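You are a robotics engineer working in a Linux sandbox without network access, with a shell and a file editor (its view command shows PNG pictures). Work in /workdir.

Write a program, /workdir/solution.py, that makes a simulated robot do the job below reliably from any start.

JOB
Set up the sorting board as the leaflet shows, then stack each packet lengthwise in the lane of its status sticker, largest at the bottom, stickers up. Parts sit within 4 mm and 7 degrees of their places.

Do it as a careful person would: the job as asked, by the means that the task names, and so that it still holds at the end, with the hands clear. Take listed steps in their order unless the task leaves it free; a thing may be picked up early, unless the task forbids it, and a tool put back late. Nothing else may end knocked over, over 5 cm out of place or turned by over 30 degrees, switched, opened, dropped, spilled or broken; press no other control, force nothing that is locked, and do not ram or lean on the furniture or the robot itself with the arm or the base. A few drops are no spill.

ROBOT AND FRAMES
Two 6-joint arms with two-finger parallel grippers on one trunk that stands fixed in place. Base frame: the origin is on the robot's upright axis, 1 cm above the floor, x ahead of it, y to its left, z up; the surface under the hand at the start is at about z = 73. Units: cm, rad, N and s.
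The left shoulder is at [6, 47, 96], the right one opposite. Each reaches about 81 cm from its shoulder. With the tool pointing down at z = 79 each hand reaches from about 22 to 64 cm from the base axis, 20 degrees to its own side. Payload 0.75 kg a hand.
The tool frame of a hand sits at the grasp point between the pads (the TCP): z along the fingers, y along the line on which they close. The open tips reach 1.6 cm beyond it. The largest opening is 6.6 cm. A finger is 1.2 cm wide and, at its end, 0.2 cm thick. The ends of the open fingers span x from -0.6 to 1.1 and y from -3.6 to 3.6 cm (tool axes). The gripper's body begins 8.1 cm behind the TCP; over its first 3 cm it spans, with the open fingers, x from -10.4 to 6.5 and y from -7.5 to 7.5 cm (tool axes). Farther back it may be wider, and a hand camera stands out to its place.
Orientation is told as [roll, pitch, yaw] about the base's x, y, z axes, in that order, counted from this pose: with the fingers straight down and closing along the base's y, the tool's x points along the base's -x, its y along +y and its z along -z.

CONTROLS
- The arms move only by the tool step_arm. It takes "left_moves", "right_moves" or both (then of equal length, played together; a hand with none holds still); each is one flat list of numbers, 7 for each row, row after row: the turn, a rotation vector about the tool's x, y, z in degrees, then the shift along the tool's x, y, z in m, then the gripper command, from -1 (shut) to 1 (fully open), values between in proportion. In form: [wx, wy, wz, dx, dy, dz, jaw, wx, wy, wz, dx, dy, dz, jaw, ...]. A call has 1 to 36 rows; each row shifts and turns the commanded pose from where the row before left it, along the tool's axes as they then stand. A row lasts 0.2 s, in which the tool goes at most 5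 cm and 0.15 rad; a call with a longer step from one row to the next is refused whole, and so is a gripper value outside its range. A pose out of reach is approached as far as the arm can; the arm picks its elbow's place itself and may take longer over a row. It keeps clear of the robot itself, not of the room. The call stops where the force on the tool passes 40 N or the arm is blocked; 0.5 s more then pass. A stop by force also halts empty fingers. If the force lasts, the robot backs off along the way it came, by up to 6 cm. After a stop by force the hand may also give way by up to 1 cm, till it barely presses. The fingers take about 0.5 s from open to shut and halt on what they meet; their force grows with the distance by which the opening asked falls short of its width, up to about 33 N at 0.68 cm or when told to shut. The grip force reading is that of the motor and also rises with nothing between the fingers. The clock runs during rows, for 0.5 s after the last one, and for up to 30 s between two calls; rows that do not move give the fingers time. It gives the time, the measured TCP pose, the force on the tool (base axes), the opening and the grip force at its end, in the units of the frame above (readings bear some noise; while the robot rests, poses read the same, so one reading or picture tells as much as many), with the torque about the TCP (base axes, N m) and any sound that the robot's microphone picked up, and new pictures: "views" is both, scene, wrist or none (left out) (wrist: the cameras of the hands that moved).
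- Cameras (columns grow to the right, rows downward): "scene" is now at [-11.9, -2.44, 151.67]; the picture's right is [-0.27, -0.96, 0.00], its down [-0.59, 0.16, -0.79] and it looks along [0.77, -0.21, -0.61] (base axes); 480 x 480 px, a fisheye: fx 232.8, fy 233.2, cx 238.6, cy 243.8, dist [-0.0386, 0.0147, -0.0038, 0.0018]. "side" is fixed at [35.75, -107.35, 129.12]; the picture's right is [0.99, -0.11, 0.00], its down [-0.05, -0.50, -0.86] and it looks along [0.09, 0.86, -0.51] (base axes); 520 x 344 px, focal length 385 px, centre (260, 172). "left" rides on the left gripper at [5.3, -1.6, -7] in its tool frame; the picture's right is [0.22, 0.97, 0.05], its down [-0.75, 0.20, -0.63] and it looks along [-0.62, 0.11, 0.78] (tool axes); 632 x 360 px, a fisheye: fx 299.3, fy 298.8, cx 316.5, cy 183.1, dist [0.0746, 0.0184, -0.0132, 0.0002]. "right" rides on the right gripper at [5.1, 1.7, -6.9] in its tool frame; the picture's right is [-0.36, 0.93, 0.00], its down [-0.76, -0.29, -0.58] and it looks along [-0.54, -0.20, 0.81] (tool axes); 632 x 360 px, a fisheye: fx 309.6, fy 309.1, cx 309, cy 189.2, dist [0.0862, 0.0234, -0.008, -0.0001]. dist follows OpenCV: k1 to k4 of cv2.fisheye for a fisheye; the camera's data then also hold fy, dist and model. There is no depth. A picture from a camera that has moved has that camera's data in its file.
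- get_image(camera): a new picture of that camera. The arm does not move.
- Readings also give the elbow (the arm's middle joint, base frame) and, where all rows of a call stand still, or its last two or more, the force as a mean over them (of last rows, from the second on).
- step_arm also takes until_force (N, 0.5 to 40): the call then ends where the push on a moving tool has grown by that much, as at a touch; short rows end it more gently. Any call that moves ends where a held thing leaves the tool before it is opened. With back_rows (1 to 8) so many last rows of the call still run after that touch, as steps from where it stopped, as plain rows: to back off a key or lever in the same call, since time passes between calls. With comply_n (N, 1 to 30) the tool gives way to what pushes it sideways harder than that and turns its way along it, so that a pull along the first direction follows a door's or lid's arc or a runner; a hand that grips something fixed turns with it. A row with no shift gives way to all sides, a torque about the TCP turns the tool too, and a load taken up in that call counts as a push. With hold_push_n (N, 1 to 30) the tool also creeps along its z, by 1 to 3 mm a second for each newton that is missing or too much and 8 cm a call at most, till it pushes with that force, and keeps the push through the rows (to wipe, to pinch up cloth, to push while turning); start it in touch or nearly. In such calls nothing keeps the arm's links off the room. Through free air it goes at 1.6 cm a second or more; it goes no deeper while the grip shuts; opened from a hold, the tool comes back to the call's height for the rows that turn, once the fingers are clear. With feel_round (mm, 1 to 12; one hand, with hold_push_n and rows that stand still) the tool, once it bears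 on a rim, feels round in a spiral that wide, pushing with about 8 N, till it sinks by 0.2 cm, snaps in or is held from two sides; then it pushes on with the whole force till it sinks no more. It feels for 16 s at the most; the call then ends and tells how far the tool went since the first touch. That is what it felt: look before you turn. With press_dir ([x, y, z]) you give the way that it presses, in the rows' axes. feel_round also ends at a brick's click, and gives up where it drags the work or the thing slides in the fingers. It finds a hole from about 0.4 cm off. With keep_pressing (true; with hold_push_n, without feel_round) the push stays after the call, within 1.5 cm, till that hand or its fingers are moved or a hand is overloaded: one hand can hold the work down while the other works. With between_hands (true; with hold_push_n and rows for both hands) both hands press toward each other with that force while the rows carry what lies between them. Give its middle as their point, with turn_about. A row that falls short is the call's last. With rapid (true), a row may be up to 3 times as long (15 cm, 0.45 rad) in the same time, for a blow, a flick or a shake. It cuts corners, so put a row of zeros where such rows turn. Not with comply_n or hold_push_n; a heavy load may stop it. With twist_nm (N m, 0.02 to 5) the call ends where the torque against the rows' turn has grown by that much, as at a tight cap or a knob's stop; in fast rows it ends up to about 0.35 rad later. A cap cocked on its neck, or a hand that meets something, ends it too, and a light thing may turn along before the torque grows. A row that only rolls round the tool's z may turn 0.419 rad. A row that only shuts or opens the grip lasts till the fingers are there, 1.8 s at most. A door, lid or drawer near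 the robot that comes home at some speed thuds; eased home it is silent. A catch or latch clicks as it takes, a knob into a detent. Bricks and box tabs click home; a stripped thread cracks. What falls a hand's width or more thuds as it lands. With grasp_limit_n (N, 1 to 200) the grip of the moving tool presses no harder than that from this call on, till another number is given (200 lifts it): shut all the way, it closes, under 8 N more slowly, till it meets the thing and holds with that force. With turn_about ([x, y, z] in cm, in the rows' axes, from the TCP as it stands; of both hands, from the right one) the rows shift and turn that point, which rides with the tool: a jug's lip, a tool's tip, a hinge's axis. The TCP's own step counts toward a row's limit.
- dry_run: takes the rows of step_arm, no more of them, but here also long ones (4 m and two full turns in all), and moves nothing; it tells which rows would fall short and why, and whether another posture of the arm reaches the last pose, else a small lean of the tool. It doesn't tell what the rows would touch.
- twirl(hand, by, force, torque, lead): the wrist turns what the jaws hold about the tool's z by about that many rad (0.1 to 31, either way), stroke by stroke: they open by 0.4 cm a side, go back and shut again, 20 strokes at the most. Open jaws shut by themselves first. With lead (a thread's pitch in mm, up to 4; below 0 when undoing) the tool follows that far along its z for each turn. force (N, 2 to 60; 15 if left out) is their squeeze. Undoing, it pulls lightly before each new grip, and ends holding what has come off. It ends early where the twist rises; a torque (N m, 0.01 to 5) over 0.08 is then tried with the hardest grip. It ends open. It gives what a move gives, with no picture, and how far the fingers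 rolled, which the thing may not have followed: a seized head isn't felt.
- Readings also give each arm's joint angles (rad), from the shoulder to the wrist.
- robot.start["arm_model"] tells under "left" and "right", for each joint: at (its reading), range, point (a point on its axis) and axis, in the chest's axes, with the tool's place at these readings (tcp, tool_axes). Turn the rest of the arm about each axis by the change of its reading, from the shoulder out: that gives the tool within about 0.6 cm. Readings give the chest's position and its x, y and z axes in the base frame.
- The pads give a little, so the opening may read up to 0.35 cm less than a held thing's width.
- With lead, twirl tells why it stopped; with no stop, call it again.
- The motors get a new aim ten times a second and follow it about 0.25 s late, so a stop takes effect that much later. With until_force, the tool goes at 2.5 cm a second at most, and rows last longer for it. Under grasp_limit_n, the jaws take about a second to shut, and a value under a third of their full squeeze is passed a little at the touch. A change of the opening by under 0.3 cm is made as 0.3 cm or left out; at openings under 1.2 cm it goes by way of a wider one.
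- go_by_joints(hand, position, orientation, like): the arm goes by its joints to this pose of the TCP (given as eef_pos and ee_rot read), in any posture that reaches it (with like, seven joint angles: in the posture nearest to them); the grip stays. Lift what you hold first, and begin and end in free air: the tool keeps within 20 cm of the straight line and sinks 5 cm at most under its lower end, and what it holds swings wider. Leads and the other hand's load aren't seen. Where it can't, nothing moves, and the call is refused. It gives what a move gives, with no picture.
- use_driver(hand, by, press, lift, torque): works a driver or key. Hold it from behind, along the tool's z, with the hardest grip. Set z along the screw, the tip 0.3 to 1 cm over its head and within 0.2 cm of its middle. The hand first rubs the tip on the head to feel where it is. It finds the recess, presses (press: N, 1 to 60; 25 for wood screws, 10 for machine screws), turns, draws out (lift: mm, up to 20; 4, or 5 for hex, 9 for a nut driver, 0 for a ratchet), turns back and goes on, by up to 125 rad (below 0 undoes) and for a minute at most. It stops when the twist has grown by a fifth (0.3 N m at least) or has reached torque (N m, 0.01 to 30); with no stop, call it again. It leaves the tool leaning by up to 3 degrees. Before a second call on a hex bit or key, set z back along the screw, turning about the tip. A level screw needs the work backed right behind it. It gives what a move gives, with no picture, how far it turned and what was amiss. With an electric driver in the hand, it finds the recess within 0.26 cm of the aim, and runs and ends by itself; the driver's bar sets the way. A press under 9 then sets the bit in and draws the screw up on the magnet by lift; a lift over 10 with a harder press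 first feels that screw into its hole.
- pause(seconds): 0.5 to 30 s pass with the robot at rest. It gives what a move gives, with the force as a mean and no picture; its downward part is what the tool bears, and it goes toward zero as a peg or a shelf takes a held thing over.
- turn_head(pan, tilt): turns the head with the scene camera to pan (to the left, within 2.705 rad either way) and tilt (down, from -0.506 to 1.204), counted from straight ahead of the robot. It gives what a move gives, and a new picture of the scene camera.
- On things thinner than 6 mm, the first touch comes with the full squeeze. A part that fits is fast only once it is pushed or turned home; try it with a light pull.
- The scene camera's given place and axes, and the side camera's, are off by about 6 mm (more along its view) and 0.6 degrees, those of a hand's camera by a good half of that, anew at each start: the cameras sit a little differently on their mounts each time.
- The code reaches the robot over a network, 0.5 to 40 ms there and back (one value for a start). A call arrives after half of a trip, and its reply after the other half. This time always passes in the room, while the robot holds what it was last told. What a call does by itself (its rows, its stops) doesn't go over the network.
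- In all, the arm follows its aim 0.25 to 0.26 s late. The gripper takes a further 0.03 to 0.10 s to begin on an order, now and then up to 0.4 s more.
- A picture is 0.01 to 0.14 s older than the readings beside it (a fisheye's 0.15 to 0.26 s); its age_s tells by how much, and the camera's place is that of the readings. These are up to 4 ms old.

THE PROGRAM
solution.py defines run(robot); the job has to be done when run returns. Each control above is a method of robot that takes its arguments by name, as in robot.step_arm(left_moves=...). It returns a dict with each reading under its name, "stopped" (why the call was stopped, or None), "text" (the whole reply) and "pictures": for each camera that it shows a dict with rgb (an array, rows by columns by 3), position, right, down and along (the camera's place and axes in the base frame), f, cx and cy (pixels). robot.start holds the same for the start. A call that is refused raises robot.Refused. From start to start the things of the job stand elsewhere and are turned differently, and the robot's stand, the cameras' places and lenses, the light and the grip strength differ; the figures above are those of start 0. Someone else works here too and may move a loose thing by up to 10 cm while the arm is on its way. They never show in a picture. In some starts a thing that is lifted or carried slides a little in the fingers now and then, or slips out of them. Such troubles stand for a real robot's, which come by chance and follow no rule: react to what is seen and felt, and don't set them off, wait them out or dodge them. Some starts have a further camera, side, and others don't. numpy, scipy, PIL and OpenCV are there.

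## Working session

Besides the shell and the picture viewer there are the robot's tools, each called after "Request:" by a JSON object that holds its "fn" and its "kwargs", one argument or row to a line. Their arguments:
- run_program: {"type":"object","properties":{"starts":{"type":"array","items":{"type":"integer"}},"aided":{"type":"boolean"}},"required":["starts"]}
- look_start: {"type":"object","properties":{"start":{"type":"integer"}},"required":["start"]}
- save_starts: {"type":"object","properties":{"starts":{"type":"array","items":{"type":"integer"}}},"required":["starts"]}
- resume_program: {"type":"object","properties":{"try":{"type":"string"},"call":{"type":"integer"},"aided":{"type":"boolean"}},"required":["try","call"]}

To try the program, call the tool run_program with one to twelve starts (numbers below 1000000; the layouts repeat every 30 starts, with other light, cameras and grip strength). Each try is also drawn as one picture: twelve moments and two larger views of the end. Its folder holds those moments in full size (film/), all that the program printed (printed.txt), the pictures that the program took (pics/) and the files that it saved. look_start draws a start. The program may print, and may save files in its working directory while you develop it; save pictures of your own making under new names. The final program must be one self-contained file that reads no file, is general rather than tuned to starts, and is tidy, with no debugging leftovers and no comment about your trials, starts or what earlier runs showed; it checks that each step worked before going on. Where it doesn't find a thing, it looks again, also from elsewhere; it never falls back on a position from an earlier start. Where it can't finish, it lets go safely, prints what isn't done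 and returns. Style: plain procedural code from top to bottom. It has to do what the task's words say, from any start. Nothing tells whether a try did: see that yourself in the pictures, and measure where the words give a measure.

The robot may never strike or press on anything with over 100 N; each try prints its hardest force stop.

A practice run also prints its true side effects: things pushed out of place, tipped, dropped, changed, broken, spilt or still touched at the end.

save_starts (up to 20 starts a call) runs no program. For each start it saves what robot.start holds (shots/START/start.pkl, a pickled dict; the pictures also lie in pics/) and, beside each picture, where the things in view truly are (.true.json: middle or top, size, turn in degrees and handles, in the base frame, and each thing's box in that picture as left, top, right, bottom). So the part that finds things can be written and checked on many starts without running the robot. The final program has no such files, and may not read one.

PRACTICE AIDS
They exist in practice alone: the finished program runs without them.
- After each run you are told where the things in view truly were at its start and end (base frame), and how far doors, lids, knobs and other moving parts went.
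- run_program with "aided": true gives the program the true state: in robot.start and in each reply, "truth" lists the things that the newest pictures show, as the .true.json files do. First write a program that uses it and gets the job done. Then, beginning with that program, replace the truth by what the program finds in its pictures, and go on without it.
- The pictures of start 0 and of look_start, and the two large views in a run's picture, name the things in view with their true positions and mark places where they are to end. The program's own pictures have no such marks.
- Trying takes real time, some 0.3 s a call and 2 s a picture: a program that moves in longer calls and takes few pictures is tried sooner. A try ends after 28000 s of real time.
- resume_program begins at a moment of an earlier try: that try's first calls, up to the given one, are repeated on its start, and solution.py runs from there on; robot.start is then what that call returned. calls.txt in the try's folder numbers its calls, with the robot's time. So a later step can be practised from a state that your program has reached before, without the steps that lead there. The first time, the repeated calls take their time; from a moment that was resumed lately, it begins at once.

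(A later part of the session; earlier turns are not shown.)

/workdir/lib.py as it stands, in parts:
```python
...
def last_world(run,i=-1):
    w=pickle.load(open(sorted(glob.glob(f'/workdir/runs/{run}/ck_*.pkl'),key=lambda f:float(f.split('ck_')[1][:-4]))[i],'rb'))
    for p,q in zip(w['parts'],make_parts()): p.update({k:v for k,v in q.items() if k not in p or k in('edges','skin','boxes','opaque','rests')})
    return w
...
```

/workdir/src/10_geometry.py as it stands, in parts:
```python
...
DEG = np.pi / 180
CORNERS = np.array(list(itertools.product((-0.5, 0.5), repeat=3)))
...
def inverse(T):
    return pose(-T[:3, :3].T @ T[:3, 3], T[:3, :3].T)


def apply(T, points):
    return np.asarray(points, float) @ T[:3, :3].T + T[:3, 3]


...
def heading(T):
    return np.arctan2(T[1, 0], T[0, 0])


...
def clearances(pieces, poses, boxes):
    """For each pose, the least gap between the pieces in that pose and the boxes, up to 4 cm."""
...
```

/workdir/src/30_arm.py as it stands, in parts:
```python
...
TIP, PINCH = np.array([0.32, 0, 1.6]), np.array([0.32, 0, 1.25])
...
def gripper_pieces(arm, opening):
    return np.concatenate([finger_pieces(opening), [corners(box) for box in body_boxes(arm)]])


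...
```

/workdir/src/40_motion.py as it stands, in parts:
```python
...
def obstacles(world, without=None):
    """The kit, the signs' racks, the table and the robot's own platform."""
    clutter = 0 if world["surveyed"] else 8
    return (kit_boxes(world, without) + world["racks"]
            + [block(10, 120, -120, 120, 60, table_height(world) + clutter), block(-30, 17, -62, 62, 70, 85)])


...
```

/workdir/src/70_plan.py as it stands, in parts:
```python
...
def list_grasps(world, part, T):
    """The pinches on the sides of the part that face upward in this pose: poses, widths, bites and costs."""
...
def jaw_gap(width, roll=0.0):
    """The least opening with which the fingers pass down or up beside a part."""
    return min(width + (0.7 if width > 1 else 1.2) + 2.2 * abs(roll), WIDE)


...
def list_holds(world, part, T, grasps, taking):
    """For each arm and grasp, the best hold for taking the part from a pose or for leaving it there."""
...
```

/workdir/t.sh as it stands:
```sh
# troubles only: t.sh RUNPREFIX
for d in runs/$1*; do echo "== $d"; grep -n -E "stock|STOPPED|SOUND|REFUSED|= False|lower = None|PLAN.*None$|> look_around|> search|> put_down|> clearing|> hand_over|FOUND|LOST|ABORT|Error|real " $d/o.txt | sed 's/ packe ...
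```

```bash
cd /workdir && cat src/60_* src/64_* src/66_*
```

```text
# ---------------------------------------------------------------- finding parts

CELL = 0.5
# A paint, a range of its hue in degrees, and the least depth of colour in that range.
HUES = ((BROWN, -85, -36, 0.17), (0, -108, -81, 0.26), (0, -108, -73.5, 0.52), (0, -108, -66, 0.9),
        (1, 100, 181, 0.28), (2, -178, -112, 0.26), (3, -30, 35, 0.33), (3, -40, 0, 0.44), (3, -49, 0, 0.58))


def paints(rgb, white):
    """The paint of each pixel, by its hue: an index into COLOURS, PLAIN or BROWN."""
    r, g, b = np.moveaxis(np.log(cv2.GaussianBlur(rgb, (0, 0), 0.8) * (white.mean() / white) + 8), -1, 0)
    hue, depth = np.arctan2(b - g, r - g) / DEG, np.hypot(r - g, b - g)
    out = np.full(hue.shape, PLAIN, np.uint8)
    for paint, low, high, least in HUES:
        out[(hue > low) & (hue < high) & (depth > least)] = paint
    return out


def gather_evidence(views, low, high):
    """For each cell of a block of space: the share of views that show each paint there, and the
    strength and doubled direction of the level edges on which the views agree."""
    x, y, levels = (np.arange(a, b, CELL) for a, b in zip(low, high))
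    floor = np.stack(np.meshgrid(x, y, [0.0], indexing="ij"), -1)[:, :, 0]
    fine = (3 * len(y), 3 * len(x))
    votes = np.zeros((len(levels), len(x), len(y), 8), np.float32)
    relief = np.zeros((len(levels),) + fine[::-1], np.float32)
    for view in views:
        grey = np.log(view["rgb"].mean(2, np.float32) + 15)
        detail = np.tanh((cv2.GaussianBlur(grey, (0, 0), 0.8) - cv2.GaussianBlur(grey, (0, 0), 2.5)) / 0.05)
        for i, z in enumerate(levels):
            ray = view["T"][:3, 3] - floor - z * Z
            pixels = project(view, floor + z * Z).astype(np.float32)
            weight = np.float32(in_sight(view, pixels) * np.clip(unit(ray)[..., 2] - 0.45, 0, 0.35))
            votes[i] += np.eye(8, dtype=np.float32)[cv2.remap(view["paint"], pixels, None, 0)] * weight[..., None]
            relief[i] += (cv2.remap(detail, cv2.resize(pixels, fine), None, cv2.INTER_LINEAR)
                          * cv2.resize(cv2.erode(weight, None), fine))
    for i in range(len(levels)):
        total = votes[i].sum(-1) + 0.1
        votes[i] /= total[..., None]
        dx, dy = np.gradient(cv2.GaussianBlur(relief[i] / cv2.resize(total + 0.3, fine), (0, 0), 0.7))
        tensor = cv2.GaussianBlur(np.dstack([dy * dy - dx * dx, -2 * dx * dy, dx * dx + dy * dy]), (0, 0), 1.5)
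        votes[i, ..., 6:] = (tensor[..., :2] / (tensor[..., 2:] + 0.08 ** 2))[1::3, 1::3]
    return {"low": np.array(low), "cells": np.ascontiguousarray(votes.transpose(1, 2, 0, 3))}


def likeness(evidence, part, axes, places):
    """How well the evidence agrees with the part in each of many poses."""
    cells, edges, skin = evidence["cells"], part["edges"][::len(part["edges"]) // 70], part["skin"]

    def cells_of(rows, origins=places):
        spots = np.tensordot(axes, rows[:, :3] * evidence["scale"], (2, 1)) + (origins - evidence["low"])[..., None]
        return np.ravel_multi_index(np.moveaxis((spots / CELL + 0.5).astype(int), 1, 0), cells.shape[:3], "clip")

    index, (u, v) = 8 * cells_of(edges), np.moveaxis(np.tensordot(axes[:, :2], edges[:, 3:6], (2, 1)), 1, 0)
    score = (cells.take(index + 6) * (u * u - v * v) + cells.take(index + 7) * 2 * u * v).mean(1)
    score -= 0.5 * ~evidence["open"].take(cells_of(part["size"] * [Z / 2], places + CELL * Z)[:, 0])
    if not part["colour"]:
        return score
    upward = np.maximum(axes[:, 2] @ skin[:, 3:6].T, part["kind"] == "sign")
    weight = skin[:, 7] * np.maximum(upward + 0.4 * (skin[:, 7] > 0), 0)
    agreement = (cells.take(8 * cells_of(skin) + skin[:, 6].astype(int)) * weight).sum(1)
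    return 0.6 * score + agreement / np.maximum(weight, 0).sum(1)


def resting(world, part, axes):
    """How high the part's origin lies above its lowest corner, for one or many orientations."""
    points = np.concatenate([corners(box) for box in part["boxes"]]) * world["scale"]
    return -(axes[..., 2, :] @ points.T).min(-1)


def guess_poses(world, evidence, part, rests, rough):
    """Likely poses, best first: on the table, or (rough) also tilted and on top of other things."""
    random, cells, count = world["random"], evidence["cells"], 4000 if part["colour"] and not rough else 20000
    skin = part["skin"]
    rows = skin[(skin[:, 7] > 0) & (skin[:, 6] != PLAIN)] if part["colour"] else part["edges"]
    floor = table_height(world) + RACK_PLATE * (part["kind"] == "sign") / 2
    axes = Rotation.from_euler("z", random.uniform(-np.pi, np.pi, count)).as_matrix() @ random.choice(rests, count)
    tilts = random.normal(size=(count, 3)) * [1, 1, 0] * rough * random.choice([0, 0.2, 0.5], (count, 1))
    axes = Rotation.from_rotvec(tilts).as_matrix() @ axes
    upward = axes[:, 2] @ rows[:, 3:6].T * (part["kind"] == "packet")
    anchor = rows[(upward + 0.3 * random.random(upward.shape)).argmax(1)]
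    lever = np.einsum("nij,nj->ni", axes, anchor[:, :3] * world["scale"])
    channel = anchor[:, 6].astype(int) if part["colour"] else np.full(count, 6)
    places = np.zeros((count, 3))
    for c in np.unique(channel):
        chance = (evidence["open"] * (cells[..., c] if c < 6 else np.linalg.norm(cells[..., 6:], axis=-1)) ** 4).ravel()
        picks = np.searchsorted(np.cumsum(chance, dtype=float)[:-1], random.random((channel == c).sum()) * chance.sum())
        places[channel == c] = evidence["low"] + CELL * np.transpose(np.unravel_index(picks, cells.shape[:3]))
    places -= lever
    for stride, keep in ((1.0, 60), (0.7, 40), (0.5, 30), (0.3, 20), (0.2, 20), (0, 12)):
        lowest = floor + resting(world, part, axes)
        places[:, 2] = np.maximum(places[:, 2], lowest) if rough else lowest
        score = likeness(evidence, part, axes, places)
        best = distinct_best(score, np.c_[places, axes[..., 1] * (part["kind"] == "packet"), 2 * axes[..., 2]], 1.3, keep)
        if not stride:
            return [(score[i], pose(places[i], axes[i])) for i in best]
        noise = random.normal(size=(len(best), 40, 6)) * stride * [1, 1, rough, 0.15 * rough, 0.15 * rough, 0.15]
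        noise[:, 0] = 0
        places = np.repeat(places[best], 40, 0) + noise[..., :3].reshape(-1, 3)
        axes = Rotation.from_rotvec(noise[..., 3:].reshape(-1, 3)).as_matrix() @ np.repeat(axes[best], 40, 0)


def paint_match(world, views, part, T, others):
    """The share of the part's visible skin that shows the right paint between its print; less if little is visible."""
    skin, right, seen = part["skin"][part["skin"][:, 7] > 0], 0, 0.3
    points = apply(T, skin[:, :3] * world["scale"])
    for view in views:
        eye, spots = view["T"][:3, 3], project(view, points[:, None] + 0.5 * CORNERS)
        facing = (unit(eye - points) * (skin[:, 3:6] @ T[:3, :3].T)).sum(1)
        weight = skin[:, 7] * np.maximum(facing - 0.1, 0) * in_sight(view, spots).all(1) * ~hidden(eye, points, others)
        right += weight @ np.minimum(2 * (sample(view["paint"], spots, cv2.INTER_NEAREST) == skin[:, 6:7]).mean(1), 1)
        seen += weight.sum()
    return right / seen


def stray_print(world, views, part, T):
    """The share of a sign's print that, in this pose, lies on the blank strip at its foot."""
    y, z = np.meshgrid(np.arange(-2.6, 2.7, 0.15), np.arange(0.5, 5.4, 0.15))
    stray, total = 0.0, 1.0
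    for view in views:
        facing = unit(view["T"][:3, 3] - T[:3, 3]) @ T[:3, 0]
        face = np.dstack([0 * y + np.sign(facing) * SIGN_SIZE[0] / 2, y, z])
        pixels = project(view, apply(T, face * world["scale"]))
        painted = in_sight(view, pixels) & (sample(view["paint"], pixels, 0) == COLOURS.index(part["colour"]))
        seen = cv2.erode(cv2.dilate(np.uint8(painted), np.ones((5, 5))), np.ones((9, 9)))
        strokes = cv2.morphologyEx(np.log(sample(view["rgb"], pixels).mean(2) + 10), cv2.MORPH_BLACKHAT, np.ones((7, 7)))
        ink = np.clip(strokes - 0.04, 0, 0.1) * seen * max(abs(facing) - 0.25, 0)
        stray, total = stray + ink[z < 1.9].sum(), total + ink.sum()
    return stray / total


def best_views(world, views, part, T, others, count=6):
    def worth(view):
        _, points, _, _, _ = edges_in_view(view, part["edges"][::5], T, world["scale"], part["opaque"], others)
        return len(points) / np.linalg.norm(view["T"][:3, 3] - T[:3, 3]) ** 1.5

    return sorted(views, key=worth, reverse=True)[:count]


def screens(world, part, T):
    """The opaque boxes that may hide some of a part in this pose."""
    boxes = placed(BOARD_BOXES[:-1], world["board"], world["scale"])
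    for other in world["parts"]:
        if other is not part and other["T"] is not None:
            boxes += placed(other["opaque"], other["T"], world["scale"])
    near = gaps(apply(T, CORNERS * 2 * part["size"])[None], boxes)[0] < 12
    return [box for box, keep in zip(boxes, near) if keep]


def fit_part(world, views, part, T, modes):
    """Fits a part's edges about a pose. "score" tells how well edges and paints agree; "rank" counts print too."""
    others = screens(world, part, T)
    views = best_views(world, views, part, T, others)
    fit = fit_edges(views, part["edges"], T, world["scale"], modes, part["opaque"], others)
    fit["paint"] = paint_match(world, views, part, fit["T"], others) if part["colour"] else 0.85
    fit["score"] = fit["support"] * max(fit["paint"], fit["support"] - 0.1) * (fit["count"] > 25)
    fit["rank"] = fit["score"] * (1 - stray_print(world, views, part, fit["T"]) if part["kind"] == "sign" else 1)
    return fit


def fit_any_way(world, views, part, T, modes):
    """Like fit_part, for a part that may be turned so that its outline looks much the same."""
    ways = [T, T @ HALF_TURN]
    if part["kind"] == "sign":
        ways = [T @ about(part["size"][2] * world["scale"] / 2 * Z, turn(k * np.pi / 2 * X)) for k in range(4)]
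    return max((fit_part(world, views, part, way, modes) for way in ways), key=lambda fit: fit["rank"])


def is_vacant(world, part, T, slack):
    """Whether the part in this pose cuts no deeper than that into anything but a pocket."""
    core = apply(T, (CORNERS * [1, 0.85, 1] + Z / 2) * part["size"] * world["scale"])
    return gaps(core[None], kit_boxes(world, part)[len(LANES):]).min() > -slack


def mark_open(world, evidence):
    """Notes which cells lie off all the things that are known."""
    shape = evidence["cells"].shape[:3]
    evidence.update(scale=world["scale"], open=np.ones(shape, bool))
    for box in kit_boxes(world):
        span = (corners((box[0], box[1] + 1.2)) - evidence["low"]) / CELL
        window = tuple(slice(*np.clip([int(a), int(b) + 2], 0, n)) for a, b, n in zip(span.min(0), span.max(0), shape))
        spots = evidence["low"] + CELL * np.moveaxis(np.mgrid[window], 0, -1)
        evidence["open"][window] &= (np.abs(apply(inverse(box[0]), spots)) > box[1] / 2 + [0.6, 0.6, 0.3]).any(-1)


def find_part(world, views, evidence, part, fallen=False):
    """The best fit of a part in the evidence, or None."""
    mark_open(world, evidence)
    guesses = guess_poses(world, evidence, part, part["rests"] if fallen else part["rests"][:1], fallen)
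    guesses = [guess for guess in guesses if is_vacant(world, part, guess[1], 1.2)]
    tilt = 0.08 if fallen else 0.004
    modes = np.diag([0.3, 0.3, 0.2 + tilt, tilt, tilt, 0.07])
    fits = [fit_part(world, views, part, T, modes)
            for score, T in guesses[:4 + 2 * fallen] if score > max(0.2, 0.75 * guesses[0][0])]
    if fallen:
        fits = [fit_any_way(world, views, part, fit["T"], modes) for fit in fits]
    fits = [fit for fit in fits if fit["paint"] > 0.3 and is_vacant(world, part, fit["T"], 0.45)]
    return max(fits, key=lambda fit: fit["rank"], default=None)


# ---------------------------------------------------------------- taking stock

RACK_BOXES = [block(-3, 3, -6.5, 6.5, -RACK_PLATE, 0), block(-1.9, 1.9, -4.6, 4.6, 0, 1.0)]


def table_evidence(world, views):
    middle = np.r_[world["board"][:2, 3], table_height(world)]
    return gather_evidence(views, middle - (35, 58, 0), middle + (28, 58, 6.7))


def reread_leaflet(world, views, arm):
    """Tries the leaflet again with more pictures by one hand."""
    spots = apply(leaflet_behind(world["board"]), [(x, y, 0) for x in range(0, 15, 2) for y in range(-28, 5, 2)])
    make_way(world, arm)
    views += survey(world, arm, spots, 5, 6)
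    return read_leaflet(world, views)


def take_stock(world):
    """Calibrates, reads the leaflet and finds the parts. Tells whether the work can begin."""
    views = get_bearings(world) or get_bearings(world)
    if not views:
        return False
    views += survey_table(world)
    if not (read_leaflet(world, views) or any(reread_leaflet(world, views, arm) for arm in world["arms"].values())):
        return False
    evidence = table_evidence(world, views)
    for part in world["parts"]:
        fit = find_part(world, views, evidence, part)
        if fit and fit["score"] > 0.25:
            part["T"] = fit["T"]
    world["surveyed"] = True
    note_table(world)
    assign_seats(world)
    return True


def note_table(world):
    """The table spans at least the things that stand on it, and each sign stands on a rack."""
    feet = np.concatenate([corners(box) for box in kit_boxes(world) if box is not world["leaflet"][0]])
    world["table"] = cv2.convexHull(feet[:, :2].astype(np.float32))
    for part in world["parts"]:
        if part["kind"] == "sign" and part["T"] is not None and part["T"][2, 2] > 0.9:
            world["racks"] += placed(RACK_BOXES, part["T"], world["scale"])


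def assign_seats(world):
    """Gives each part its pose on the board and its step: dividers, signs, then packets by size."""
    scale, lengthwise, stacks = world["scale"], turn(-np.pi / 2 * Z), dict.fromkeys(COLOURS, 0.0)
    dividers = [part for part in world["parts"] if part["kind"] == "divider"]
    for part, y in zip(sorted(dividers, key=lambda part: 0 if part["T"] is None else -part["T"][1, 3]), SLOTS):
        part.update(seat=pose(scale * y * Y, lengthwise), step=0)
    for colour, y in zip(world["order"], LANES):
        for part in [part for part in world["parts"] if part["colour"] == colour]:
            if part["kind"] == "sign":
                part.update(seat=pose(scale * (POCKET_X * X + y * Y)), step=1)
            else:
                part.update(seat=pose(scale * (y * Y + stacks[colour] * Z), lengthwise),
                            step=2 + list(PACKETS).index(part["name"].split()[0]))
                stacks[colour] += part["size"][2]


def ways_round(part, T):
    """Signs and dividers may sit either way round."""
    return [T] if part["kind"] == "packet" else [T, T @ HALF_TURN]


def middle_of(world, part):
    return apply(part["T"], part["size"][2] * world["scale"] / 2 * Z)


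def is_near_seat(world, part, distance, angle=5.5 * DEG):
    if part["T"] is None:
        return False
    middle = pose(part["size"][2] * world["scale"] / 2 * Z)
    twists = [twist_between(way @ middle, part["T"] @ middle) for way in ways_round(part, world["board"] @ part["seat"])]
    return any(np.linalg.norm(t[:3] * [1, 1, 0.6]) < distance and np.linalg.norm(t[3:]) < angle for t in twists)


def is_seated(world, part):
    """A part that was accepted counts as seated until it is clearly out of place."""
    return is_near_seat(world, part, 0.35 if part["accepted"] else 0.22)


# ---------------------------------------------------------------- keeping track of the parts

GOOD_FIT, SURE_FIT = 0.25, 0.33
LYING_STILL, DISTURBED = np.diag([0.2, 0.2, 0.06, 0.005, 0.005, 0.03]), np.diag([0.6, 0.6, 0.5, 0.08, 0.08, 0.1])


def make_way(world, arm):
    park(world, partner(world, arm))


def go_to_see(world, arm, part, T):
    """Brings a free hand's camera to where it measures the part in this pose best. Tells whether it could."""
    other = partner(world, arm)
    boxes = screens(world, part, T) + placed(gripper_boxes(other, opening(world, other)), tool(world, other), 1)

    def worth(place):
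        view = imagined_view(arm, place)
        _, points, _, normal, _ = edges_in_view(view, part["edges"][::2], T, world["scale"], part["opaque"], boxes)
        motion = np.einsum("nmk,nk->nm", flow(view, points, T[:3, 3], np.diag([0.1] * 3 + [0.02] * 3 + [0])), normal)
        broadside = abs(unit(view["T"][:3, 3] - T[:3, 3]) @ T[:3, 0])
        return np.linalg.slogdet(motion.T @ motion + np.eye(7))[1] + 20 * min(broadside, 0.6)

    poses = viewpoints(world, arm, T[None, :3, 3], (18, 42), 100, 55)
    lowered = placed(arm_boxes(world, other), pose(-HOVER * Z), 1)
    poses, arm["jaw"] = poses[clearances(gripper_pieces(arm, WIDE), poses, lowered) > 3.5], WIDE
    for place in sorted(poses, key=worth, reverse=True)[:8]:
        if route(world, arm, place)[1]:
            return travel(world, arm, place)
    return False


def confirm(world, views, part, modes=LYING_STILL, least=GOOD_FIT, any_way=False):
    """Measures a part about the pose where it is thought to be. Tells whether it is there."""
    fit = (fit_any_way if any_way else fit_part)(world, views, part, part["T"], modes)
    if fit["score"] > least:
        part["T"] = fit["T"]
    return fit["score"] > least


def lying_on(world, part, T):
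    """The other parts that are in or over the room which a part takes in this pose, the highest first."""
    points = np.concatenate([corners(box) for box in placed(part["boxes"], T, world["scale"])])
    core = apply(T, (CORNERS * np.maximum(part["size"] - 0.8, 0.1) + part["size"] * Z / 2) * world["scale"])
    rooms = np.array([core + lift * Z for lift in (0.4, 2.5, 5, 7.5)])
    others = [other for other in world["parts"] if other is not part and other["T"] is not None
              and middle_of(world, other)[2] > points[:, 2].min()
              and gaps(rooms, placed(other["boxes"], other["T"], world["scale"])).min() < 0]
    return sorted(others, key=lambda other: -middle_of(world, other)[2])


def review(world, views, part):
    """Measures a part again in views that must show it. It is lost if they don't, unless it bears another."""
    covered = any(middle_of(world, other)[2] > middle_of(world, part)[2] + 2
                  for other in lying_on(world, part, part["T"]))
    if not (confirm(world, views, part) or covered or confirm(world, views, part, DISTURBED, SURE_FIT)):
        part.update(T=None, lost_at=part["T"][:3, 3], missed_in=part["T"])


def find_anywhere(world, views, evidence, part):
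    """The pose of a part that stands on the table or lies in any way, or None."""
    fits = [(fit["rank"] - 0.4 * least, fit["T"]) for fit, least in
            ((find_part(world, views, evidence, part), GOOD_FIT),
             (find_part(world, views, evidence, part, True), SURE_FIT)) if fit and fit["score"] > least]
    return max(fits, key=lambda fit: fit[0], default=(0, None))[1]


def find_lost(world, views, low, high):
    """Looks for the lost parts in a region, the highest first, since it may only have hidden the others."""
    lost = [part for part in world["parts"] if part["T"] is None]
    if not lost:
        return
    evidence = gather_evidence(views, (*low[:2], table_height(world)), (*high[:2], table_height(world) + 15))
    for part in sorted(lost, key=lambda part: -np.inf if part["missed_in"] is None else -part["missed_in"][2, 3]):
        if part["missed_in"] is not None:
            part["T"] = part["missed_in"]
            review(world, views, part)
        if part["T"] is None:
            part["T"] = find_anywhere(world, views, evidence, part)


def align_on_board(world, view):
    """Corrects the camera's pose by the board, if the view shows enough of it."""
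    fit = fit_board_in_view(world, view, 0.1, 0.005, kit_boxes(world)[len(BOARD_BOXES):])
    if fit["support"] > 0.55 and fit["count"] > 120:
        view["T"] = world["board"] @ inverse(fit["T"]) @ view["T"]
    return view


def look_over(world, spots, most):
    """Surveys spots with the hand on their side, checks the parts among them and looks for the lost ones."""
    views, world["surveyed"] = [], False
    for hand, arm in world["arms"].items():
        own = spots[:, 1] * SIDE[hand] > -4
        if own.mean() > 0.3:
            make_way(world, arm)
            arm["jaw"] = WIDE
            views += survey(world, arm, spots[own | (own.mean() > 0.7)], 4, most)
    views, world["surveyed"] = [align_on_board(world, view) for view in views], True
    known = [part for part in world["parts"] if part["T"] is not None]
    for part in sorted(known, key=lambda part: -middle_of(world, part)[2]):
        if np.linalg.norm((spots - middle_of(world, part))[:, :2], axis=1).min() < 2.5:
            review(world, views, part)
    find_lost(world, views, spots.min(0) - 7, spots.max(0) + 7)


def look_around(world, place):
    steps = range(-12, 13, 3)
    look_over(world, np.array([(place[0] + x, place[1] + y, table_height(world) + 3) for x in steps for y in steps]), 6)


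def search(world, part):
    """Looks for a lost part near where it was, then over the whole table."""
    if part["lost_at"] is not None:
        look_around(world, part["lost_at"])
    for side in (1, -1):
        if part["T"] is None:
            look_over(world, table_spots(world)[table_spots(world)[:, 1] * side > -3], 12)
```

```bash
cd /workdir && ls runs | tail -20; sh t.sh 022_start46 | head -90; cat m18.py
```

```text
019_start78
019_start93
020_start51
020_start58
020_start68
020_start73
020_start78
020_start93
021_start39
021_start40
021_start41
021_start42
021_start44
021_start45
022_start46
022_start47
022_start48
022_start49
022_start50
022_start52
== runs/022_start46
1 #100 stock True k 1.034 [54.71 11.7 74.9 ] 4.5 
754 #544 STOPPED row 23 (left hand): the held thing left the tool
756 #545 deliver = False 
760 #547 > search medium red
761 #547 > look_around [37.7 10.6 91.6]
788 #558 FOUND medium red [40.93 14.43 75.33] up [0.48 0.02 0.87]
926 #636 STOPPED row 11 (right hand): the held thing left the tool
927 #636 glide right 1.20 True = False calls 1 mm [-0.4 -0.4 1.6] deg 0.4 F [1. 1. 0.]
933 #638 > search small green
934 #638 > look_around [ 57. -25.4 83. ]
957 #649 FOUND small green [ 57.65 -25.61 73.88] up [0. 0. 1.]
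1088 #724 STOPPED row 11 (right hand): the held thing left the tool
1089 #724 glide right 1.20 True = False calls 1 mm [ 0.2 -0. -0.8] deg 0.6 F [ 1. 1. -0.]
1095 #726 > search small red
1096 #726 > look_around [ 36.8 -32.7 82.6]
1111 #740 FOUND small red [ 37.62 -33.2 74. ] up [ 0. -0. 1.]
1161 #766 glide left 0.70 True = False calls 1 mm [ 2.2 -0. 13.5] deg 1.2 F [ 1. 8. 22.]
1163 #767 take = False 
1164 #767 > look_around [65.1 32.2 75.6]
1183 #787 glide left 0.70 True = False calls 1 mm [ 1.4 0.1 12.9] deg 1.3 F [-4. 6. 19.]
1185 #788 take = False 
1186 #788 > look_around [65.1 32.3 75.5]
1205 #809 glide left 0.70 True = False calls 1 mm [ 1.4 -1.5 13.9] deg 1.2 F [ 1. 5. 18.]
1207 #810 take = False 
1208 #810 > look_around [65.1 32.2 75.7]
1228 #835 settle left [0.2 0.2 0.4] = False calls 1 mm [ 2. 1.1 14.1] deg 0.7 F [-13. 4. 14.]
1230 #836 take = False 
1231 #836 > look_around [65.1 32.3 75.5]
1250 #856 glide left 0.70 True = False calls 1 mm [-0.1 0.7 13.9] deg 0.9 F [-4. 6. 23.]
1252 #857 take = False 
1253 #857 > look_around [65.1 32.3 75.5]
1274 #881 STOPPED row 1 (left hand): the force on the tool passed its limit at 40 N (the readings are from after the sto
1275 #881 set_jaws left 0 = False open 6.02 N 0.0
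1277 #882 pinch left small yellow l[l38 tip[ 0. -2.9 1.7] r0 c4.4] = False 
1279 #883 take = False 
1280 #883 > look_around [65.1 32.2 75.6]
1299 #901 glide left 0.70 True = False calls 1 mm [1.7 1.7 8.3] deg 0.3 F [-20. 3. 13.]
1301 #902 take = False 
1302 #902 > look_around [65. 32.1 75.6]
1321 #919 glide left 0.70 True = False calls 1 mm [1.8 1.7 8.2] deg 0.4 F [-21. 4. 14.]
1323 #920 take = False 
1324 #920 > look_around [65.1 32.1 75.6]
1344 #941 settle left [0.2 0.2 0.3] = False calls 1 mm [3. 1.8 8. ] deg 1.2 F [12. 4. 11.]
1346 #942 take = False 
1347 #942 > look_around [64.9 32.2 75.6]
1376:END 2024.0 #954 real 2037 cpu 161 MB 483
ly:2/1.6 lb:1/0.5 lg:2/0.4 lr:2/0.5 my:1/1.5 mg:1/1.5 mr:2/2.0 sy:9/151.3 sb:1/1.0 sg:3/0.4 sr:3/1.5 ys:1/1.4 bs:3/1.0 gs:1/0.5 rs:1/1.2 d1:1/1.8 d2:1/1.3 d3:1/1.5 d4:1/0.8 
from m15 import *
for s in range(int(sys.argv[1]),int(sys.argv[2])):
    w=fake(s); note_table(w); assign_seats(w); t0=time.time(); out=[]; w['parts']=[p for p in w['parts'] if p['T'] is not None]
    def make_move(w,p,m):
        p['tries']+=1; p['T']=m['T']; c=m['take']['cost']+m['leave']['cost']*m['last']; g=m['take']['grasp']; off=abs(apply(g,TIP)[1]); H=m['take']['hand']!=m['leave']['hand']
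        if H: p['T']=w['board']@p['seat']
        tag=''
        if p['kind']=='sign' and m['take']['roll']: tag='(r%.0f l%.0f)'%(abs(m['take']['roll'])/DEG,abs(np.arcsin(g[1,2]))/DEG)
        if p['kind']=='packet' and off>3: tag='(o%.1f)'%off
        if tag or c>4 or H or (p['kind']!='packet' and not m['last']): out.append(''.join(x[0] for x in p['name'].split())+':%.0f'%c+('' if m['last'] else 'H' if H else 'P' if m['depth'] else 'T')+tag)
    sys.modules["lib"].make_move=make_move; print(s,'' if work(w) else 'FAIL',sum(p['tries'] for p in w['parts']),' '.join(out),flush=True)
```

```bash
cd /workdir && cat lib.py; cat src/50_* src/62_*
```

```text
import glob as _g
for _f in sorted(_g.glob('/workdir/src/[0-9]*.py')): exec(compile(open(_f).read(),_f,'exec'))
from dev import truth,start,save,grid
import pickle,json,glob,time
np.set_printoptions(precision=3,suppress=True,linewidth=170)
def draw(view,items,s=2,flip=True,gamma=0.7,label=None):
    im=(255*(view['rgb']/255)**gamma).astype(np.uint8); im[view['free']==0]//=np.array([1,2,2],np.uint8)
    im=cv2.resize(im,None,fx=s,fy=s,interpolation=cv2.INTER_CUBIC)
    for px,col in items:
        for u in (px+.5)*s-.5:
            u=np.round(u).astype(int)
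            if 0<=u[0]<im.shape[1] and 0<=u[1]<im.shape[0]: im[u[1]:u[1]+1+(s>1),u[0]:u[0]+1+(s>1)]=col
    im=np.ascontiguousarray(im[::-1,::-1]) if flip else im
    if label: cv2.putText(im,label,(5,18),0,0.55,(255,255,0),2)
    return im
def plane(view,T,x0,x1,y0,y1,res,scale=1):
    a,b=np.meshgrid(np.arange(x1,x0,-res),np.arange(y1,y0,-res),indexing='ij')
    px=project(view,apply(T,np.stack([a,b,a*0],-1)*scale))
    return sample(view['rgb'],px,cv2.INTER_CUBIC),in_sight(view,px)
def log(s):
    return pickle.load(open(sorted(glob.glob(f'/workdir/runs/*_start{s}/log.pkl'))[-1],'rb'))
def prep(s):
    L=log(s); w=L['w']; V=L['views']+L['cal']
    g=apply(w['board'],np.stack(np.meshgrid(np.linspace(-6,6,8),np.linspace(-18,16,20),[0]),-1).reshape(-1,3))
    for h in HANDS:
        c=np.median([np.median(sample(v['rgb'],project(v,g))[in_sight(v,project(v,g))],0) for v in L['cal'] if v['hand']==h],0)
        w['arms'][h]['white']=c
        for v in V+L['leaf']:
            if v['hand']==h: v['paint']=paints(v['rgb'],c)
    return L,w,V
def fits(run):
    f=open(glob.glob(f'/workdir/runs/{run}/fits.pkl')[0],'rb'); out=[]
    while True:
        try: out.append(pickle.load(f))
        except Exception: return out
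        if out[-1]['views'] is None: out[-1]['views']=out[-2]['views']
def unpack(r):
    V=[{**v,**{k:cv2.imdecode(v[k],-1) for k in('rgb','free','paint')}} for v in r['views']]
    w={'board':r['board'],'scale':r['scale'],'parts':make_parts(),'leaflet':[],'racks':[]}
    for p,T in zip(w['parts'],r['poses']): p['T']=T
    return w,V,[p for p in w['parts'] if p['name']==r['name']][0]
def overlay(w,v,p,Ts,label,size=(420,300),zoom=None):
    px=[edges_in_view(v,p['edges'],T,w['scale'],p['opaque'],screens(w,p,T))[2] for T in Ts]
    a=project(v,apply(Ts[-1],p['edges'][:,:3]*w['scale'])); a=np.clip(a,0,[631,359]); c=(a.min(0)+a.max(0))/2; z=zoom or min(4,*(np.array(size)/(np.ptp(a,axis=0)+30)))
    M=np.array([[-z,0,size[0]/2+z*c[0]],[0,-z,size[1]/2+z*c[1]]]); im=(255*(v['rgb']/255)**.7).astype(np.uint8); im[v['free']==0]//=np.array([1,2,2],np.uint8)
    im=cv2.warpAffine(im,M,size,flags=cv2.INTER_CUBIC)
    for q,col in zip(px[::-1],[(255,0,255),(0,255,255)]):
        for u in np.round(q@M[:,:2].T+M[:,2]).astype(int):
            if 0<=u[0]<size[0] and 0<=u[1]<size[1]: im[u[1]:u[1]+2,u[0]:u[0]+2]=col
    cv2.putText(im,label,(4,16),0,0.5,(255,255,0),2); return im
def stream(f):
    f=open(f,'rb'); out=[]
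    while True:
        try: out.append(pickle.load(f))
        except Exception: return out
def last_world(run,i=-1):
    w=pickle.load(open(sorted(glob.glob(f'/workdir/runs/{run}/ck_*.pkl'),key=lambda f:float(f.split('ck_')[1][:-4]))[i],'rb'))
    for p,q in zip(w['parts'],make_parts()): p.update({k:v for k,v in q.items() if k not in p or k in('edges','skin','boxes','opaque','rests')})
    return w
def pic_view(w,f,opening=WIDE):
    h=f.split('_')[-1][:-4]; a=w['arms'][h]; d=json.load(open(f[:-3]+'json')); v=make_view({**d,'rgb':cv2.imread(f)[:,:,::-1]})
    v.update(hand=h,read=solve(h,v['T']@inverse(a['mounted'])),opening=opening,paint=paints(v['rgb'],a['white']),file=f.split('/')[-1])
    return locate_view(a,v)
def pic_files(run): return [f for f in sorted(glob.glob(f'/workdir/runs/{run}/pics/*.png')) if ('left' in f or 'right' in f) and '/000_' not in f]
def lost_case(f):
    L=pickle.load(open('/workdir/runs/'+f+'.pkl','rb')); w=L['w']; V=[{**v,**{k:cv2.imdecode(v[k],-1) for k in('rgb','free')}} for v in L['views']]
    for v in V: v['paint']=paints(v['rgb'],w['arms'][v['hand']]['white'])
    for p,q in zip(w['parts'],make_parts()): p.update({k:v for k,v in q.items() if k not in p or k in('edges','skin','boxes','opaque','rests')})
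    return L,w,V
# ---------------------------------------------------------------- looking and calibrating

SIGHT = np.array([-0.37, 0, 0.93])
# The board's place, turn and scale, then for each arm its joints' offsets and its camera's place and turn.
UNCERTAINTIES = np.r_[2, 2, 1, 0.04, 0.03, ([0.012] * 3 + [0.06] * 3 + [0.4] * 3 + [0.005] * 3) * 2]


def hand_view(world, arm):
    view = make_view(world["robot"].get_image(camera=arm["hand"])["pictures"][arm["hand"]])
    view.update(hand=arm["hand"], read=joints(world, arm) - arm["offsets"], opening=opening(world, arm),
                paint=paints(view["rgb"], arm["white"]))
    return locate_view(arm, view)


def locate_view(arm, view):
    view["T"], view["free"] = arm["camera"], np.ones_like(view["free"])
    blank_out(view, finger_pieces(view["opening"]), 3)
    view["T"] = chain(arm["hand"], view["read"] + arm["offsets"])[0] @ arm["camera"]
    return view


def head_view(world, pan, tilt):
    world["reading"] = world["robot"].turn_head(pan=pan, tilt=tilt)
    world["reading"] = world["robot"].pause(seconds=0.5)
    return make_view(world["robot"].get_image(camera="scene")["pictures"]["scene"])


def find_board(view):
    """Fits the board in a picture of the head: a bright floor between two dark rails."""
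    x, y = np.meshgrid(np.arange(20, 95, 0.5), np.arange(-75, 75, 0.5), indexing="ij")
    grey = np.log(sample(view["rgb"], project(view, np.stack([x, y, 0 * x + 75], -1))).min(-1) + 10)
    a, b = np.meshgrid(np.arange(-20, 20.1, 0.5), np.arange(-26, 26.1, 0.5), indexing="ij")
    guesses = []
    for yaw in np.arange(-21, 22, 3) * DEG:
        along, across = np.abs(a * np.cos(yaw) + b * np.sin(yaw)), np.abs(b * np.cos(yaw) - a * np.sin(yaw))
        floor, rails = (along < 6.5) & (across < 20), (np.abs(along - 9) < 1) & (across < 21)
        score = cv2.filter2D(grey, -1, floor / floor.sum() - rails / rails.sum())
        i = np.argmax(score)
        guesses.append((score.flat[i], pose((x.flat[i], y.flat[i], 74.5), turn(yaw * Z))))
    guesses.sort(key=lambda guess: -guess[0])
    modes = np.diag([0.8, 1.5, 0, 0, 0, 0.03, 0.035])[[0, 1, 5, 6]]
    fits = [fit_edges([view], BOARD_EDGES, T, 0.985, modes, BOARD_BOXES) for _, T in guesses[:3]]
    return max(fits, key=lambda fit: fit["support"])


def viewpoints(world, arm, targets, distances, count, lean):
    """Free tool poses in reach from which the hand's camera sees one of the targets past the fingers."""
    random, many = world["random"], 12 * count
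    angles = random.uniform([-180, -lean, -0.7 * lean], [180, 0.5 * lean, 0.7 * lean], (many, 3))
    axes = Rotation.from_euler("ZYX", angles, degrees=True).as_matrix() @ FINGERS_DOWN
    ahead = arm["camera"][:3, 3] + random.uniform(*distances, (many, 1)) * SIGHT
    poses = pose(random.choice(targets, many) - np.einsum("nij,nj->ni", axes, ahead), axes)
    poses = poses[reachable(arm, poses, 2)][:2 * count]
    return poses[room_for(world, arm, solve(arm["hand"], poses), WIDE) > 3.5][:count] if len(poses) else poses


def imagined_view(arm, T):
    return {**arm["lens"], "T": T @ arm["camera"]}


def in_order(world, arm, poses):
    """The poses as a short tour."""
    here, left, tour = joints(world, arm), list(poses), []
    while left:
        tour.append(left.pop(np.argmin(np.abs(solve(arm["hand"], np.array(left)) - here) @ [2, 1, 1, 1, 1, 1])))
        here = solve(arm["hand"], tour[-1])
    return tour


def fit_board_in_view(world, view, shift, angle, others=()):
    """Fits the board as if the hand, and not the board, were off by about that much."""
    board = world["board"]
    modes = modes_about(view["T"][:3, 3] + 5 * Z, board[:3, 3], np.diag([shift] * 3 + [angle] * 3))
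    return fit_edges([view], BOARD_EDGES, board, world["scale"], modes, BOARD_BOXES, others)


def sighting(view, fit, floor):
    """A fit, kept as a pose relative to the camera with a weight for its errors."""
    spread = np.linalg.inv(fit["information"][:6, :6] / 4 + 1e-3 * np.eye(6))
    noise = modes_about(view["T"][:3, 3], fit["T"][:3, 3], np.diag(floor))
    axes = np.kron(np.eye(2), view["T"][:3, :3])
    return {"hand": view["hand"], "read": view["read"], "seen": inverse(view["T"]) @ fit["T"], "scale": fit["scale"],
            "weight": np.linalg.cholesky(np.linalg.inv(spread + noise.T @ noise)).T @ axes}


def calibrate(world):
    """Solves for the board's pose and scale, the joints' offsets and the cameras' mounts."""
    first, first_scale = world["first_board"]

    def unpack(mix):
        x = mix * UNCERTAINTIES
        arms = {hand: (y[:6], twisted(world["arms"][hand]["mounted"], y[6:]))
                for hand, y in zip(HANDS, np.split(x[5:], 2))}
        return twisted(first, np.r_[x[:3], 0, 0, x[3]]), first_scale + x[4], arms

    def errors(mix):
        board, scale, arms = unpack(mix)
        out = []
        for s in world["sightings"]:
            offsets, camera = arms[s["hand"]]
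            expected = inverse(camera)
            if s["read"] is not None:
                expected = expected @ inverse(chain(s["hand"], s["read"] + offsets)[0]) @ board
                expected[:3, 3] *= s["scale"] / scale
            out.append(s["weight"] @ twist_between(s["seen"], expected))
        return np.array(out)

    mix = world["calibration"]
    for limit in (30, 8, 3, 3, 3):
        error = errors(mix)
        weight = np.repeat(1 / (1 + (error ** 2).sum(1) / limit ** 2), 6)
        rate = np.array([(errors(mix + 1e-4 * e) - error).ravel() / 1e-4 for e in np.eye(len(mix))])
        mix = mix - np.linalg.solve((rate * weight) @ rate.T + np.eye(len(mix)), (rate * weight) @ error.ravel() + mix)
    world["calibration"] = mix
    world["board"], world["scale"], arms = unpack(mix)
    for hand in HANDS:
        world["arms"][hand]["offsets"], world["arms"][hand]["camera"] = arms[hand]
    return np.linalg.norm(errors(mix), axis=1)


def sight_fingers(world, arm, views):
    """Measures the camera's place in the hand on the open fingers, in the mean of some pictures."""
    mean = {**views[0], "T": arm["camera"], "read": None, "free": np.ones_like(views[0]["free"]),
            "rgb": np.mean([v["rgb"] for v in views], 0, np.float32)}
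    fit = fit_edges([mean], finger_edges(WIDE), pose(), 1, 0.4 * np.eye(6)[:3])
    if fit["support"] > 0.6:
        world["sightings"] = [s for s in world["sightings"] if s["hand"] != arm["hand"] or s["read"] is not None]
        world["sightings"].append(sighting(mean, fit, [0.01] * 3 + [0.001] * 3))
        calibrate(world)
    arm["lens"].update(T=arm["camera"], free=np.ones_like(mean["free"]))
    blank_out(arm["lens"], finger_pieces(WIDE), 6)


def calibrate_arm(world, arm):
    """Looks at the board from postures that differ as much as they can. Gives the views."""
    targets = apply(world["board"], [(-2, y, 0) for y in range(-15, 16, 3)])
    poses = viewpoints(world, arm, targets, (21, 34), 250, 45)
    postures = solve(arm["hand"], poses) * [2.5, 1, 1, 1.5, 1.5, 0.6]
    nearest = np.linalg.norm(postures - np.median(postures, 0), axis=1)
    index, nearest, views, good = nearest.argmin(), np.full(len(poses), np.inf), [], 0
    for _ in range(16):
        travel(world, arm, poses[index])
        views.append(hand_view(world, arm))
        if good < 2:
            sight_fingers(world, arm, views)
        view = locate_view(arm, views[-1])
        fit = fit_board_in_view(world, view, *((0.4, 0.02) if good > 2 else (0.9, 0.055)))
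        if fit["support"] > 0.55 and fit["count"] > 150:
            world["sightings"].append(sighting(view, fit, [0.02] * 3 + [0.001] * 3))
            misfit = calibrate(world)
            good = sum(m < 5 for m, s in zip(misfit, world["sightings"]) if s["hand"] == arm["hand"]) - 1
        if good >= 9:
            break
        nearest = np.minimum(nearest, np.linalg.norm(postures - postures[index], axis=1))
        index = nearest.argmax()
    sight_fingers(world, arm, views)
    return views if good >= 5 else []


def balance_white(world, arm, views):
    """Takes the board's floor for white, and reads the views' paints anew."""
    floor = apply(world["board"], [(x, y, 0) for x in range(-6, 7, 2) for y in range(-18, 17, 2)])
    seen = [sample(view["rgb"], project(view, floor))[in_sight(view, project(view, floor))] for view in views]
    arm["white"] = np.median(np.concatenate(seen), 0)
    for view in views:
        view["paint"] = paints(view["rgb"], arm["white"])


def survey(world, arm, spots, times, most):
    """Takes pictures until the hand's camera has seen each spot that many times."""
    poses, sees = viewpoints(world, arm, spots, (27, 40), 300, 30), []
    for T in poses:
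        view = imagined_view(arm, T)
        ray = view["T"][:3, 3] - spots
        sees.append(in_sight(view, project(view, spots), 10) & (unit(ray)[:, 2] > 0.6))
    wanted, chosen, fresh = np.full(len(spots), float(times)), [], np.ones(len(poses))
    while len(poses) and len(chosen) < most and (np.dot(sees, wanted) * fresh).max() > 0.01 * len(spots):
        index = np.argmax(np.dot(sees, wanted ** 2) * fresh)
        chosen.append(poses[index])
        wanted = np.maximum(wanted - sees[index], 0)
        fresh *= np.linalg.norm((poses - poses[index])[:, :3] @ arm["camera"][:, 3], axis=1) > 7
    views = []
    for T in in_order(world, arm, chosen):
        travel(world, arm, T)
        views.append(hand_view(world, arm))
    return views


def table_spots(world):
    return apply(world["board"], [(x, y, 2) for x in range(-30, 25, 3) for y in range(-57, 58, 3)
                                  if abs(y) > 20 or x < 10])


def survey_table(world):
    spots, views = table_spots(world), []
    for hand, arm in world["arms"].items():
        park(world, world["arms"][OTHER[hand]])
        views += survey(world, arm, spots[spots[:, 1] * SIDE[hand] > -2], 4, 12)
    return views


def get_bearings(world):
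    """Finds the board and calibrates both arms on it. Gives the views, or none if that failed."""
    for arm in world["arms"].values():
        arm.update(offsets=np.zeros(6), camera=arm["mounted"])
        park(world, arm)
    for pan, tilt in ((0, 0.9), (0.3, 0.8), (-0.3, 1.0)):
        fit = find_board(head_view(world, pan, tilt))
        if fit["support"] > 0.4:
            break
    else:
        return []
    world.update(board=fit["T"], scale=fit["scale"], first_board=(fit["T"], fit["scale"]), sightings=[],
                 calibration=np.zeros(len(UNCERTAINTIES)),
                 leaflet=placed(LEAFLET_BOXES, leaflet_behind(fit["T"] @ pose(-2.5 * X)), 1.3))
    views = []
    for arm in sorted(world["arms"].values(), key=lambda arm: -SIDE[arm["hand"]] * fit["T"][1, 3]):
        taken = [locate_view(arm, view) for view in calibrate_arm(world, arm)]
        if not taken:
            return []
        balance_white(world, arm, taken)
        views += taken
        park(world, arm)
    return [locate_view(world["arms"][view["hand"]], view) for view in views]


def make_world(robot):
    world = {"robot": robot, "reading": robot.start, "board": pose((55, 0, 75)), "scale": 1.0, "parts": make_parts(),
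             "leaflet": [], "racks": [], "table": None, "order": None, "surveyed": False,
             "random": np.random.default_rng(1)}
    world["arms"] = {hand: make_arm(world, hand) for hand in HANDS}
    return world


# ---------------------------------------------------------------- the leaflet
# Its frame lies in the middle of its lower edge, with x up the sheet and z out of it. The plan
# is its dark picture of the finished board from above.

LEAFLET_SIZE, LEAFLET_LEAN = (28.3, 39.8), 30 * DEG
PLAN_MIDDLE, PLAN_SIZE, PLAN_LANES = np.array([6.0, -14.3, 0]), (3.95, 8.55), (2.95, 0.95, -1.05, -3.05)
LEAFLET_BOXES = [block(0, LEAFLET_SIZE[0], -LEAFLET_SIZE[1] / 2, LEAFLET_SIZE[1] / 2, -12, 0.2)]


def leaflet_edges():
    sheet = np.concatenate(outline(LEAFLET_SIZE[0] / 2, -LEAFLET_SIZE[1] / 2, LEAFLET_SIZE[1] / 2, 0, 1))[::3]
    plan = np.concatenate(outline(PLAN_SIZE[0] / 2, -PLAN_SIZE[1] / 2, PLAN_SIZE[1] / 2, 0, -1))
    sheet[:, 0] += LEAFLET_SIZE[0] / 2
    plan[:, :3] += PLAN_MIDDLE
    return np.r_[sheet, plan]


def leaflet_behind(board):
    return board @ pose((12, 0, 0.5 - PLATE), turn((LEAFLET_LEAN - np.pi / 2) * Y))


def fit_leaflet(world, views):
    """Fits the leaflet, which leans somewhere behind the board."""
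    sheet, edges = leaflet_behind(world["board"]), leaflet_edges()
    points = apply(sheet, edges[:, :3])
    views = sorted(views, key=lambda view: -unit(view["T"][:3, 3] - points) @ sheet[:3, 2]
                   @ in_sight(view, project(view, points)))[:8]
    modes = np.diag([1.0, 1.5, 0.1, 0, 0.01, 0.06, 0.04])
    return max((fit_edges(views, edges, sheet @ pose(y * Y), 1.05, modes) for y in range(-12, 13, 3)),
               key=lambda fit: fit["support"])


def read_leaflet(world, views):
    """Finds the leaflet and reads the order of the lanes from its plan. Tells whether that was clear."""
    fit, votes = fit_leaflet(world, views), np.zeros((len(LANES), len(COLOURS)))
    patch = np.array([(x, y, 0) for x in np.linspace(-0.9, 0, 7) for y in np.linspace(-0.45, 0.45, 9)])
    spots = apply(fit["T"], fit["scale"] * np.array([PLAN_MIDDLE + y * Y + patch for y in PLAN_LANES]))
    for view in views:
        if unit(view["T"][:3, 3] - spots[0, 0]) @ fit["T"][:3, 2] > 0.45:
            seen = np.where(in_sight(view, project(view, spots)), sample(view["paint"], project(view, spots), 0), PLAIN)
            votes += (seen[..., None] == np.arange(len(COLOURS))).mean(1)
            votes[:, 0] += 0.2 * (seen == BROWN).mean(1)
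    orders = sorted(itertools.permutations(range(len(COLOURS))), key=lambda order: -np.prod(votes[range(4), order] + 0.1))
    best, second = (np.prod(votes[range(4), order] + 0.1) for order in orders[:2])
    if fit["support"] < 0.4 or best < 10 * second:
        return False
    world.update(order=[COLOURS[i] for i in orders[0]], leaflet=placed(LEAFLET_BOXES, fit["T"], fit["scale"]))
    return True
```

```bash
cd /workdir && ls runs/022_start46 | grep -v ck_ | head -20; ls runs/022_start46/pics | tail -75 | head -12; sed -n 1145,1163p runs/022_start46/o.txt | cut -c1-200; cat > m84.py <<'E'
from lib import *
w=last_world('022_start46',-9)
p=[p for p in w['parts'] if p['name']=='small yellow packet'][0]
R=inverse(w['board'])@p['T']; print(R[:3,3]/w['scale'],heading(R)/DEG,p['tries'])
print(apply(R,(CORNERS+Z/2)*p['size']*w['scale'])/w['scale'])
g=list_grasps(w,p,p['T']); H=list_holds(w,p,p['T'],g,True)
for h in sorted(H.values(),key=lambda h:h['cost'])[:12]:
    a=w['arms'][h['hand']]
    print(h['hand'],'lean %.0f'%(np.arcsin(h['grasp'][1,2])/DEG),apply(h['grasp'],TIP),'roll %.0f'%(h['roll']/DEG),'c %.2f'%h['cost'],'room',clearances(gripper_pieces(a,jaw_gap(h['width'],h['roll'])),h['tool'][None],obstacles(w,p)))
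E
python3 m84.py
```

```text
calls.txt
film
film.png
fits.pkl
follow.pkl
lost_558.pkl
lost_649.pkl
lost_740.pkl
o.txt
pics
printed.txt
solution.py
899_left.png
901_left.json
901_left.png
903_left.json
903_left.png
905_left.json
905_left.png
908_left.json
908_left.png
912_left.json
912_left.png
917_left.json
1653.6 #757   set_jaws right 6.60 = True open 6.59 N 0.0
1653.6 #757   let_go right 6.60 = None 
1653.6 #758    fit325 small red packet v1 sup 0.64 paint 0.97 n 166 mm [-1.4  0.  -0.4] deg [-0. -0. -0.]
1653.6 #758    fit326 small red packet v1 sup 0.46 paint 0.00 n 167 mm [-1.3  0.  -0.8] deg [-0.  0.  0.]
1653.6 #758   confirm small red packet = True seat mm [-1.4  0.1 -0.4] deg 0.0
1653.6 #758   deliver = True 
1653.6 #758   carry = None 

1653.6 #758 PLAN small yellow packet move(l[l38 tip[ 0.  -2.9  1.2] r0 c4.1] -> l[l38 tip[ 0.  -2.9  1.2] r0 c0.9] at [53.5 27.2 82.8] yaw -86 last True c5.0)
1653.6 #758 > take small yellow packet l[l38 tip[ 0.  -2.9  1.2] r0 c4.1]
1669.0 #762    fit327 small yellow packet v1 sup 0.73 paint 0.96 n 190 mm [ 0.4 -0.6 -0.5] deg [-0.1 -0.   0.7]
1669.0 #762   confirm small yellow packet = True seat mm [119.   42.  -85.1] deg 90.0
1671.0 #763   glide left 0.70 True = True calls 1 mm [ 1.4 -2.2 -5.8] deg 1.0 F [ 3. -0.  2.]
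1672.0 #764   settle left [0.2 0.2 0.3] = True calls 1 mm [ 0.8 -0.8 -0.5] deg 1.6 F [-7. -1. -2.]
1672.0 #765    fit328 small yellow packet v1 sup 0.64 paint 0.93 n 199 mm [ 0.3 -0.3  0.1] deg [ 0.1 -0.1  0.3]
1672.0 #765   confirm small yellow packet = True seat mm [119.2  41.6 -85. ] deg 89.8
1673.8 #766   glide left 0.70 True = False calls 1 mm [ 2.2 -0.  13.5] deg 1.2 F [ 1.  8. 22.]
1676.7 #767   glide left 1.20 True = True calls 1 mm [ 0.5 -1.3 -2.7] deg 0.8 F [ 2.  0. -5.]
1676.7 #767   take = False 
[11.478 19.13  -0.743] 179.8982512169141 1
[[13.634 22.876 -0.721]
 [13.623 22.867  1.879]
 [13.621 15.376 -0.747]
 [13.61  15.367  1.853]
 [ 9.334 22.884 -0.74 ]
 [ 9.323 22.875  1.86 ]
 [ 9.321 15.384 -0.765]
 [ 9.31  15.375  1.835]]
left lean 38 [ 0.    -2.876  1.187] roll 0 c 4.22 room [0.037]
left lean 38 [ 0.    -2.876  1.187] roll 0 c 4.22 room [0.037]
left lean 45 [ 0.    -2.876  1.187] roll 0 c 4.23 room [0.079]
left lean 45 [ 0.    -2.876  1.687] roll 0 c 4.31 room [0.077]
left lean 30 [ 0.    -2.876  1.187] roll 0 c 4.38 room [0.002]
left lean 30 [ 0.    -2.876  1.187] roll 0 c 4.38 room [0.002]
left lean 38 [ 0.    -2.876  1.687] roll 0 c 4.46 room [0.035]
left lean 38 [ 0.    -2.876  1.687] roll 0 c 4.46 room [0.035]
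left lean 30 [ 0.    -2.876  1.687] roll 0 c 4.62 room [-0.]
left lean 30 [ 0.    -2.876  1.687] roll 0 c 4.62 room [-0.]
left lean 52 [ 0.    -2.876  1.187] roll -6 c 4.67 room [0.127]
left lean 22 [ 0.    -2.876  1.187] roll 0 c 4.69 room [-0.027]
```

```bash
cd /workdir && cat show.py; python3 show.py 022_start46 327 328; ls -t v | head -3
```

```text
from lib import *
import sys
F=fits(sys.argv[1]); ims=[]
for n in map(int,sys.argv[2:]):
    r=F[n]; w,V,p=unpack(r)
    for v in V: ims.append(overlay(w,v,p,[r['fit']['T']],'%d %s s%.2f p%.2f'%(n,p['name'],r['fit']['support'],r['fit']['paint'])))
save('v/a.png',grid(ims,3))
a.png
b.png
c.png
```

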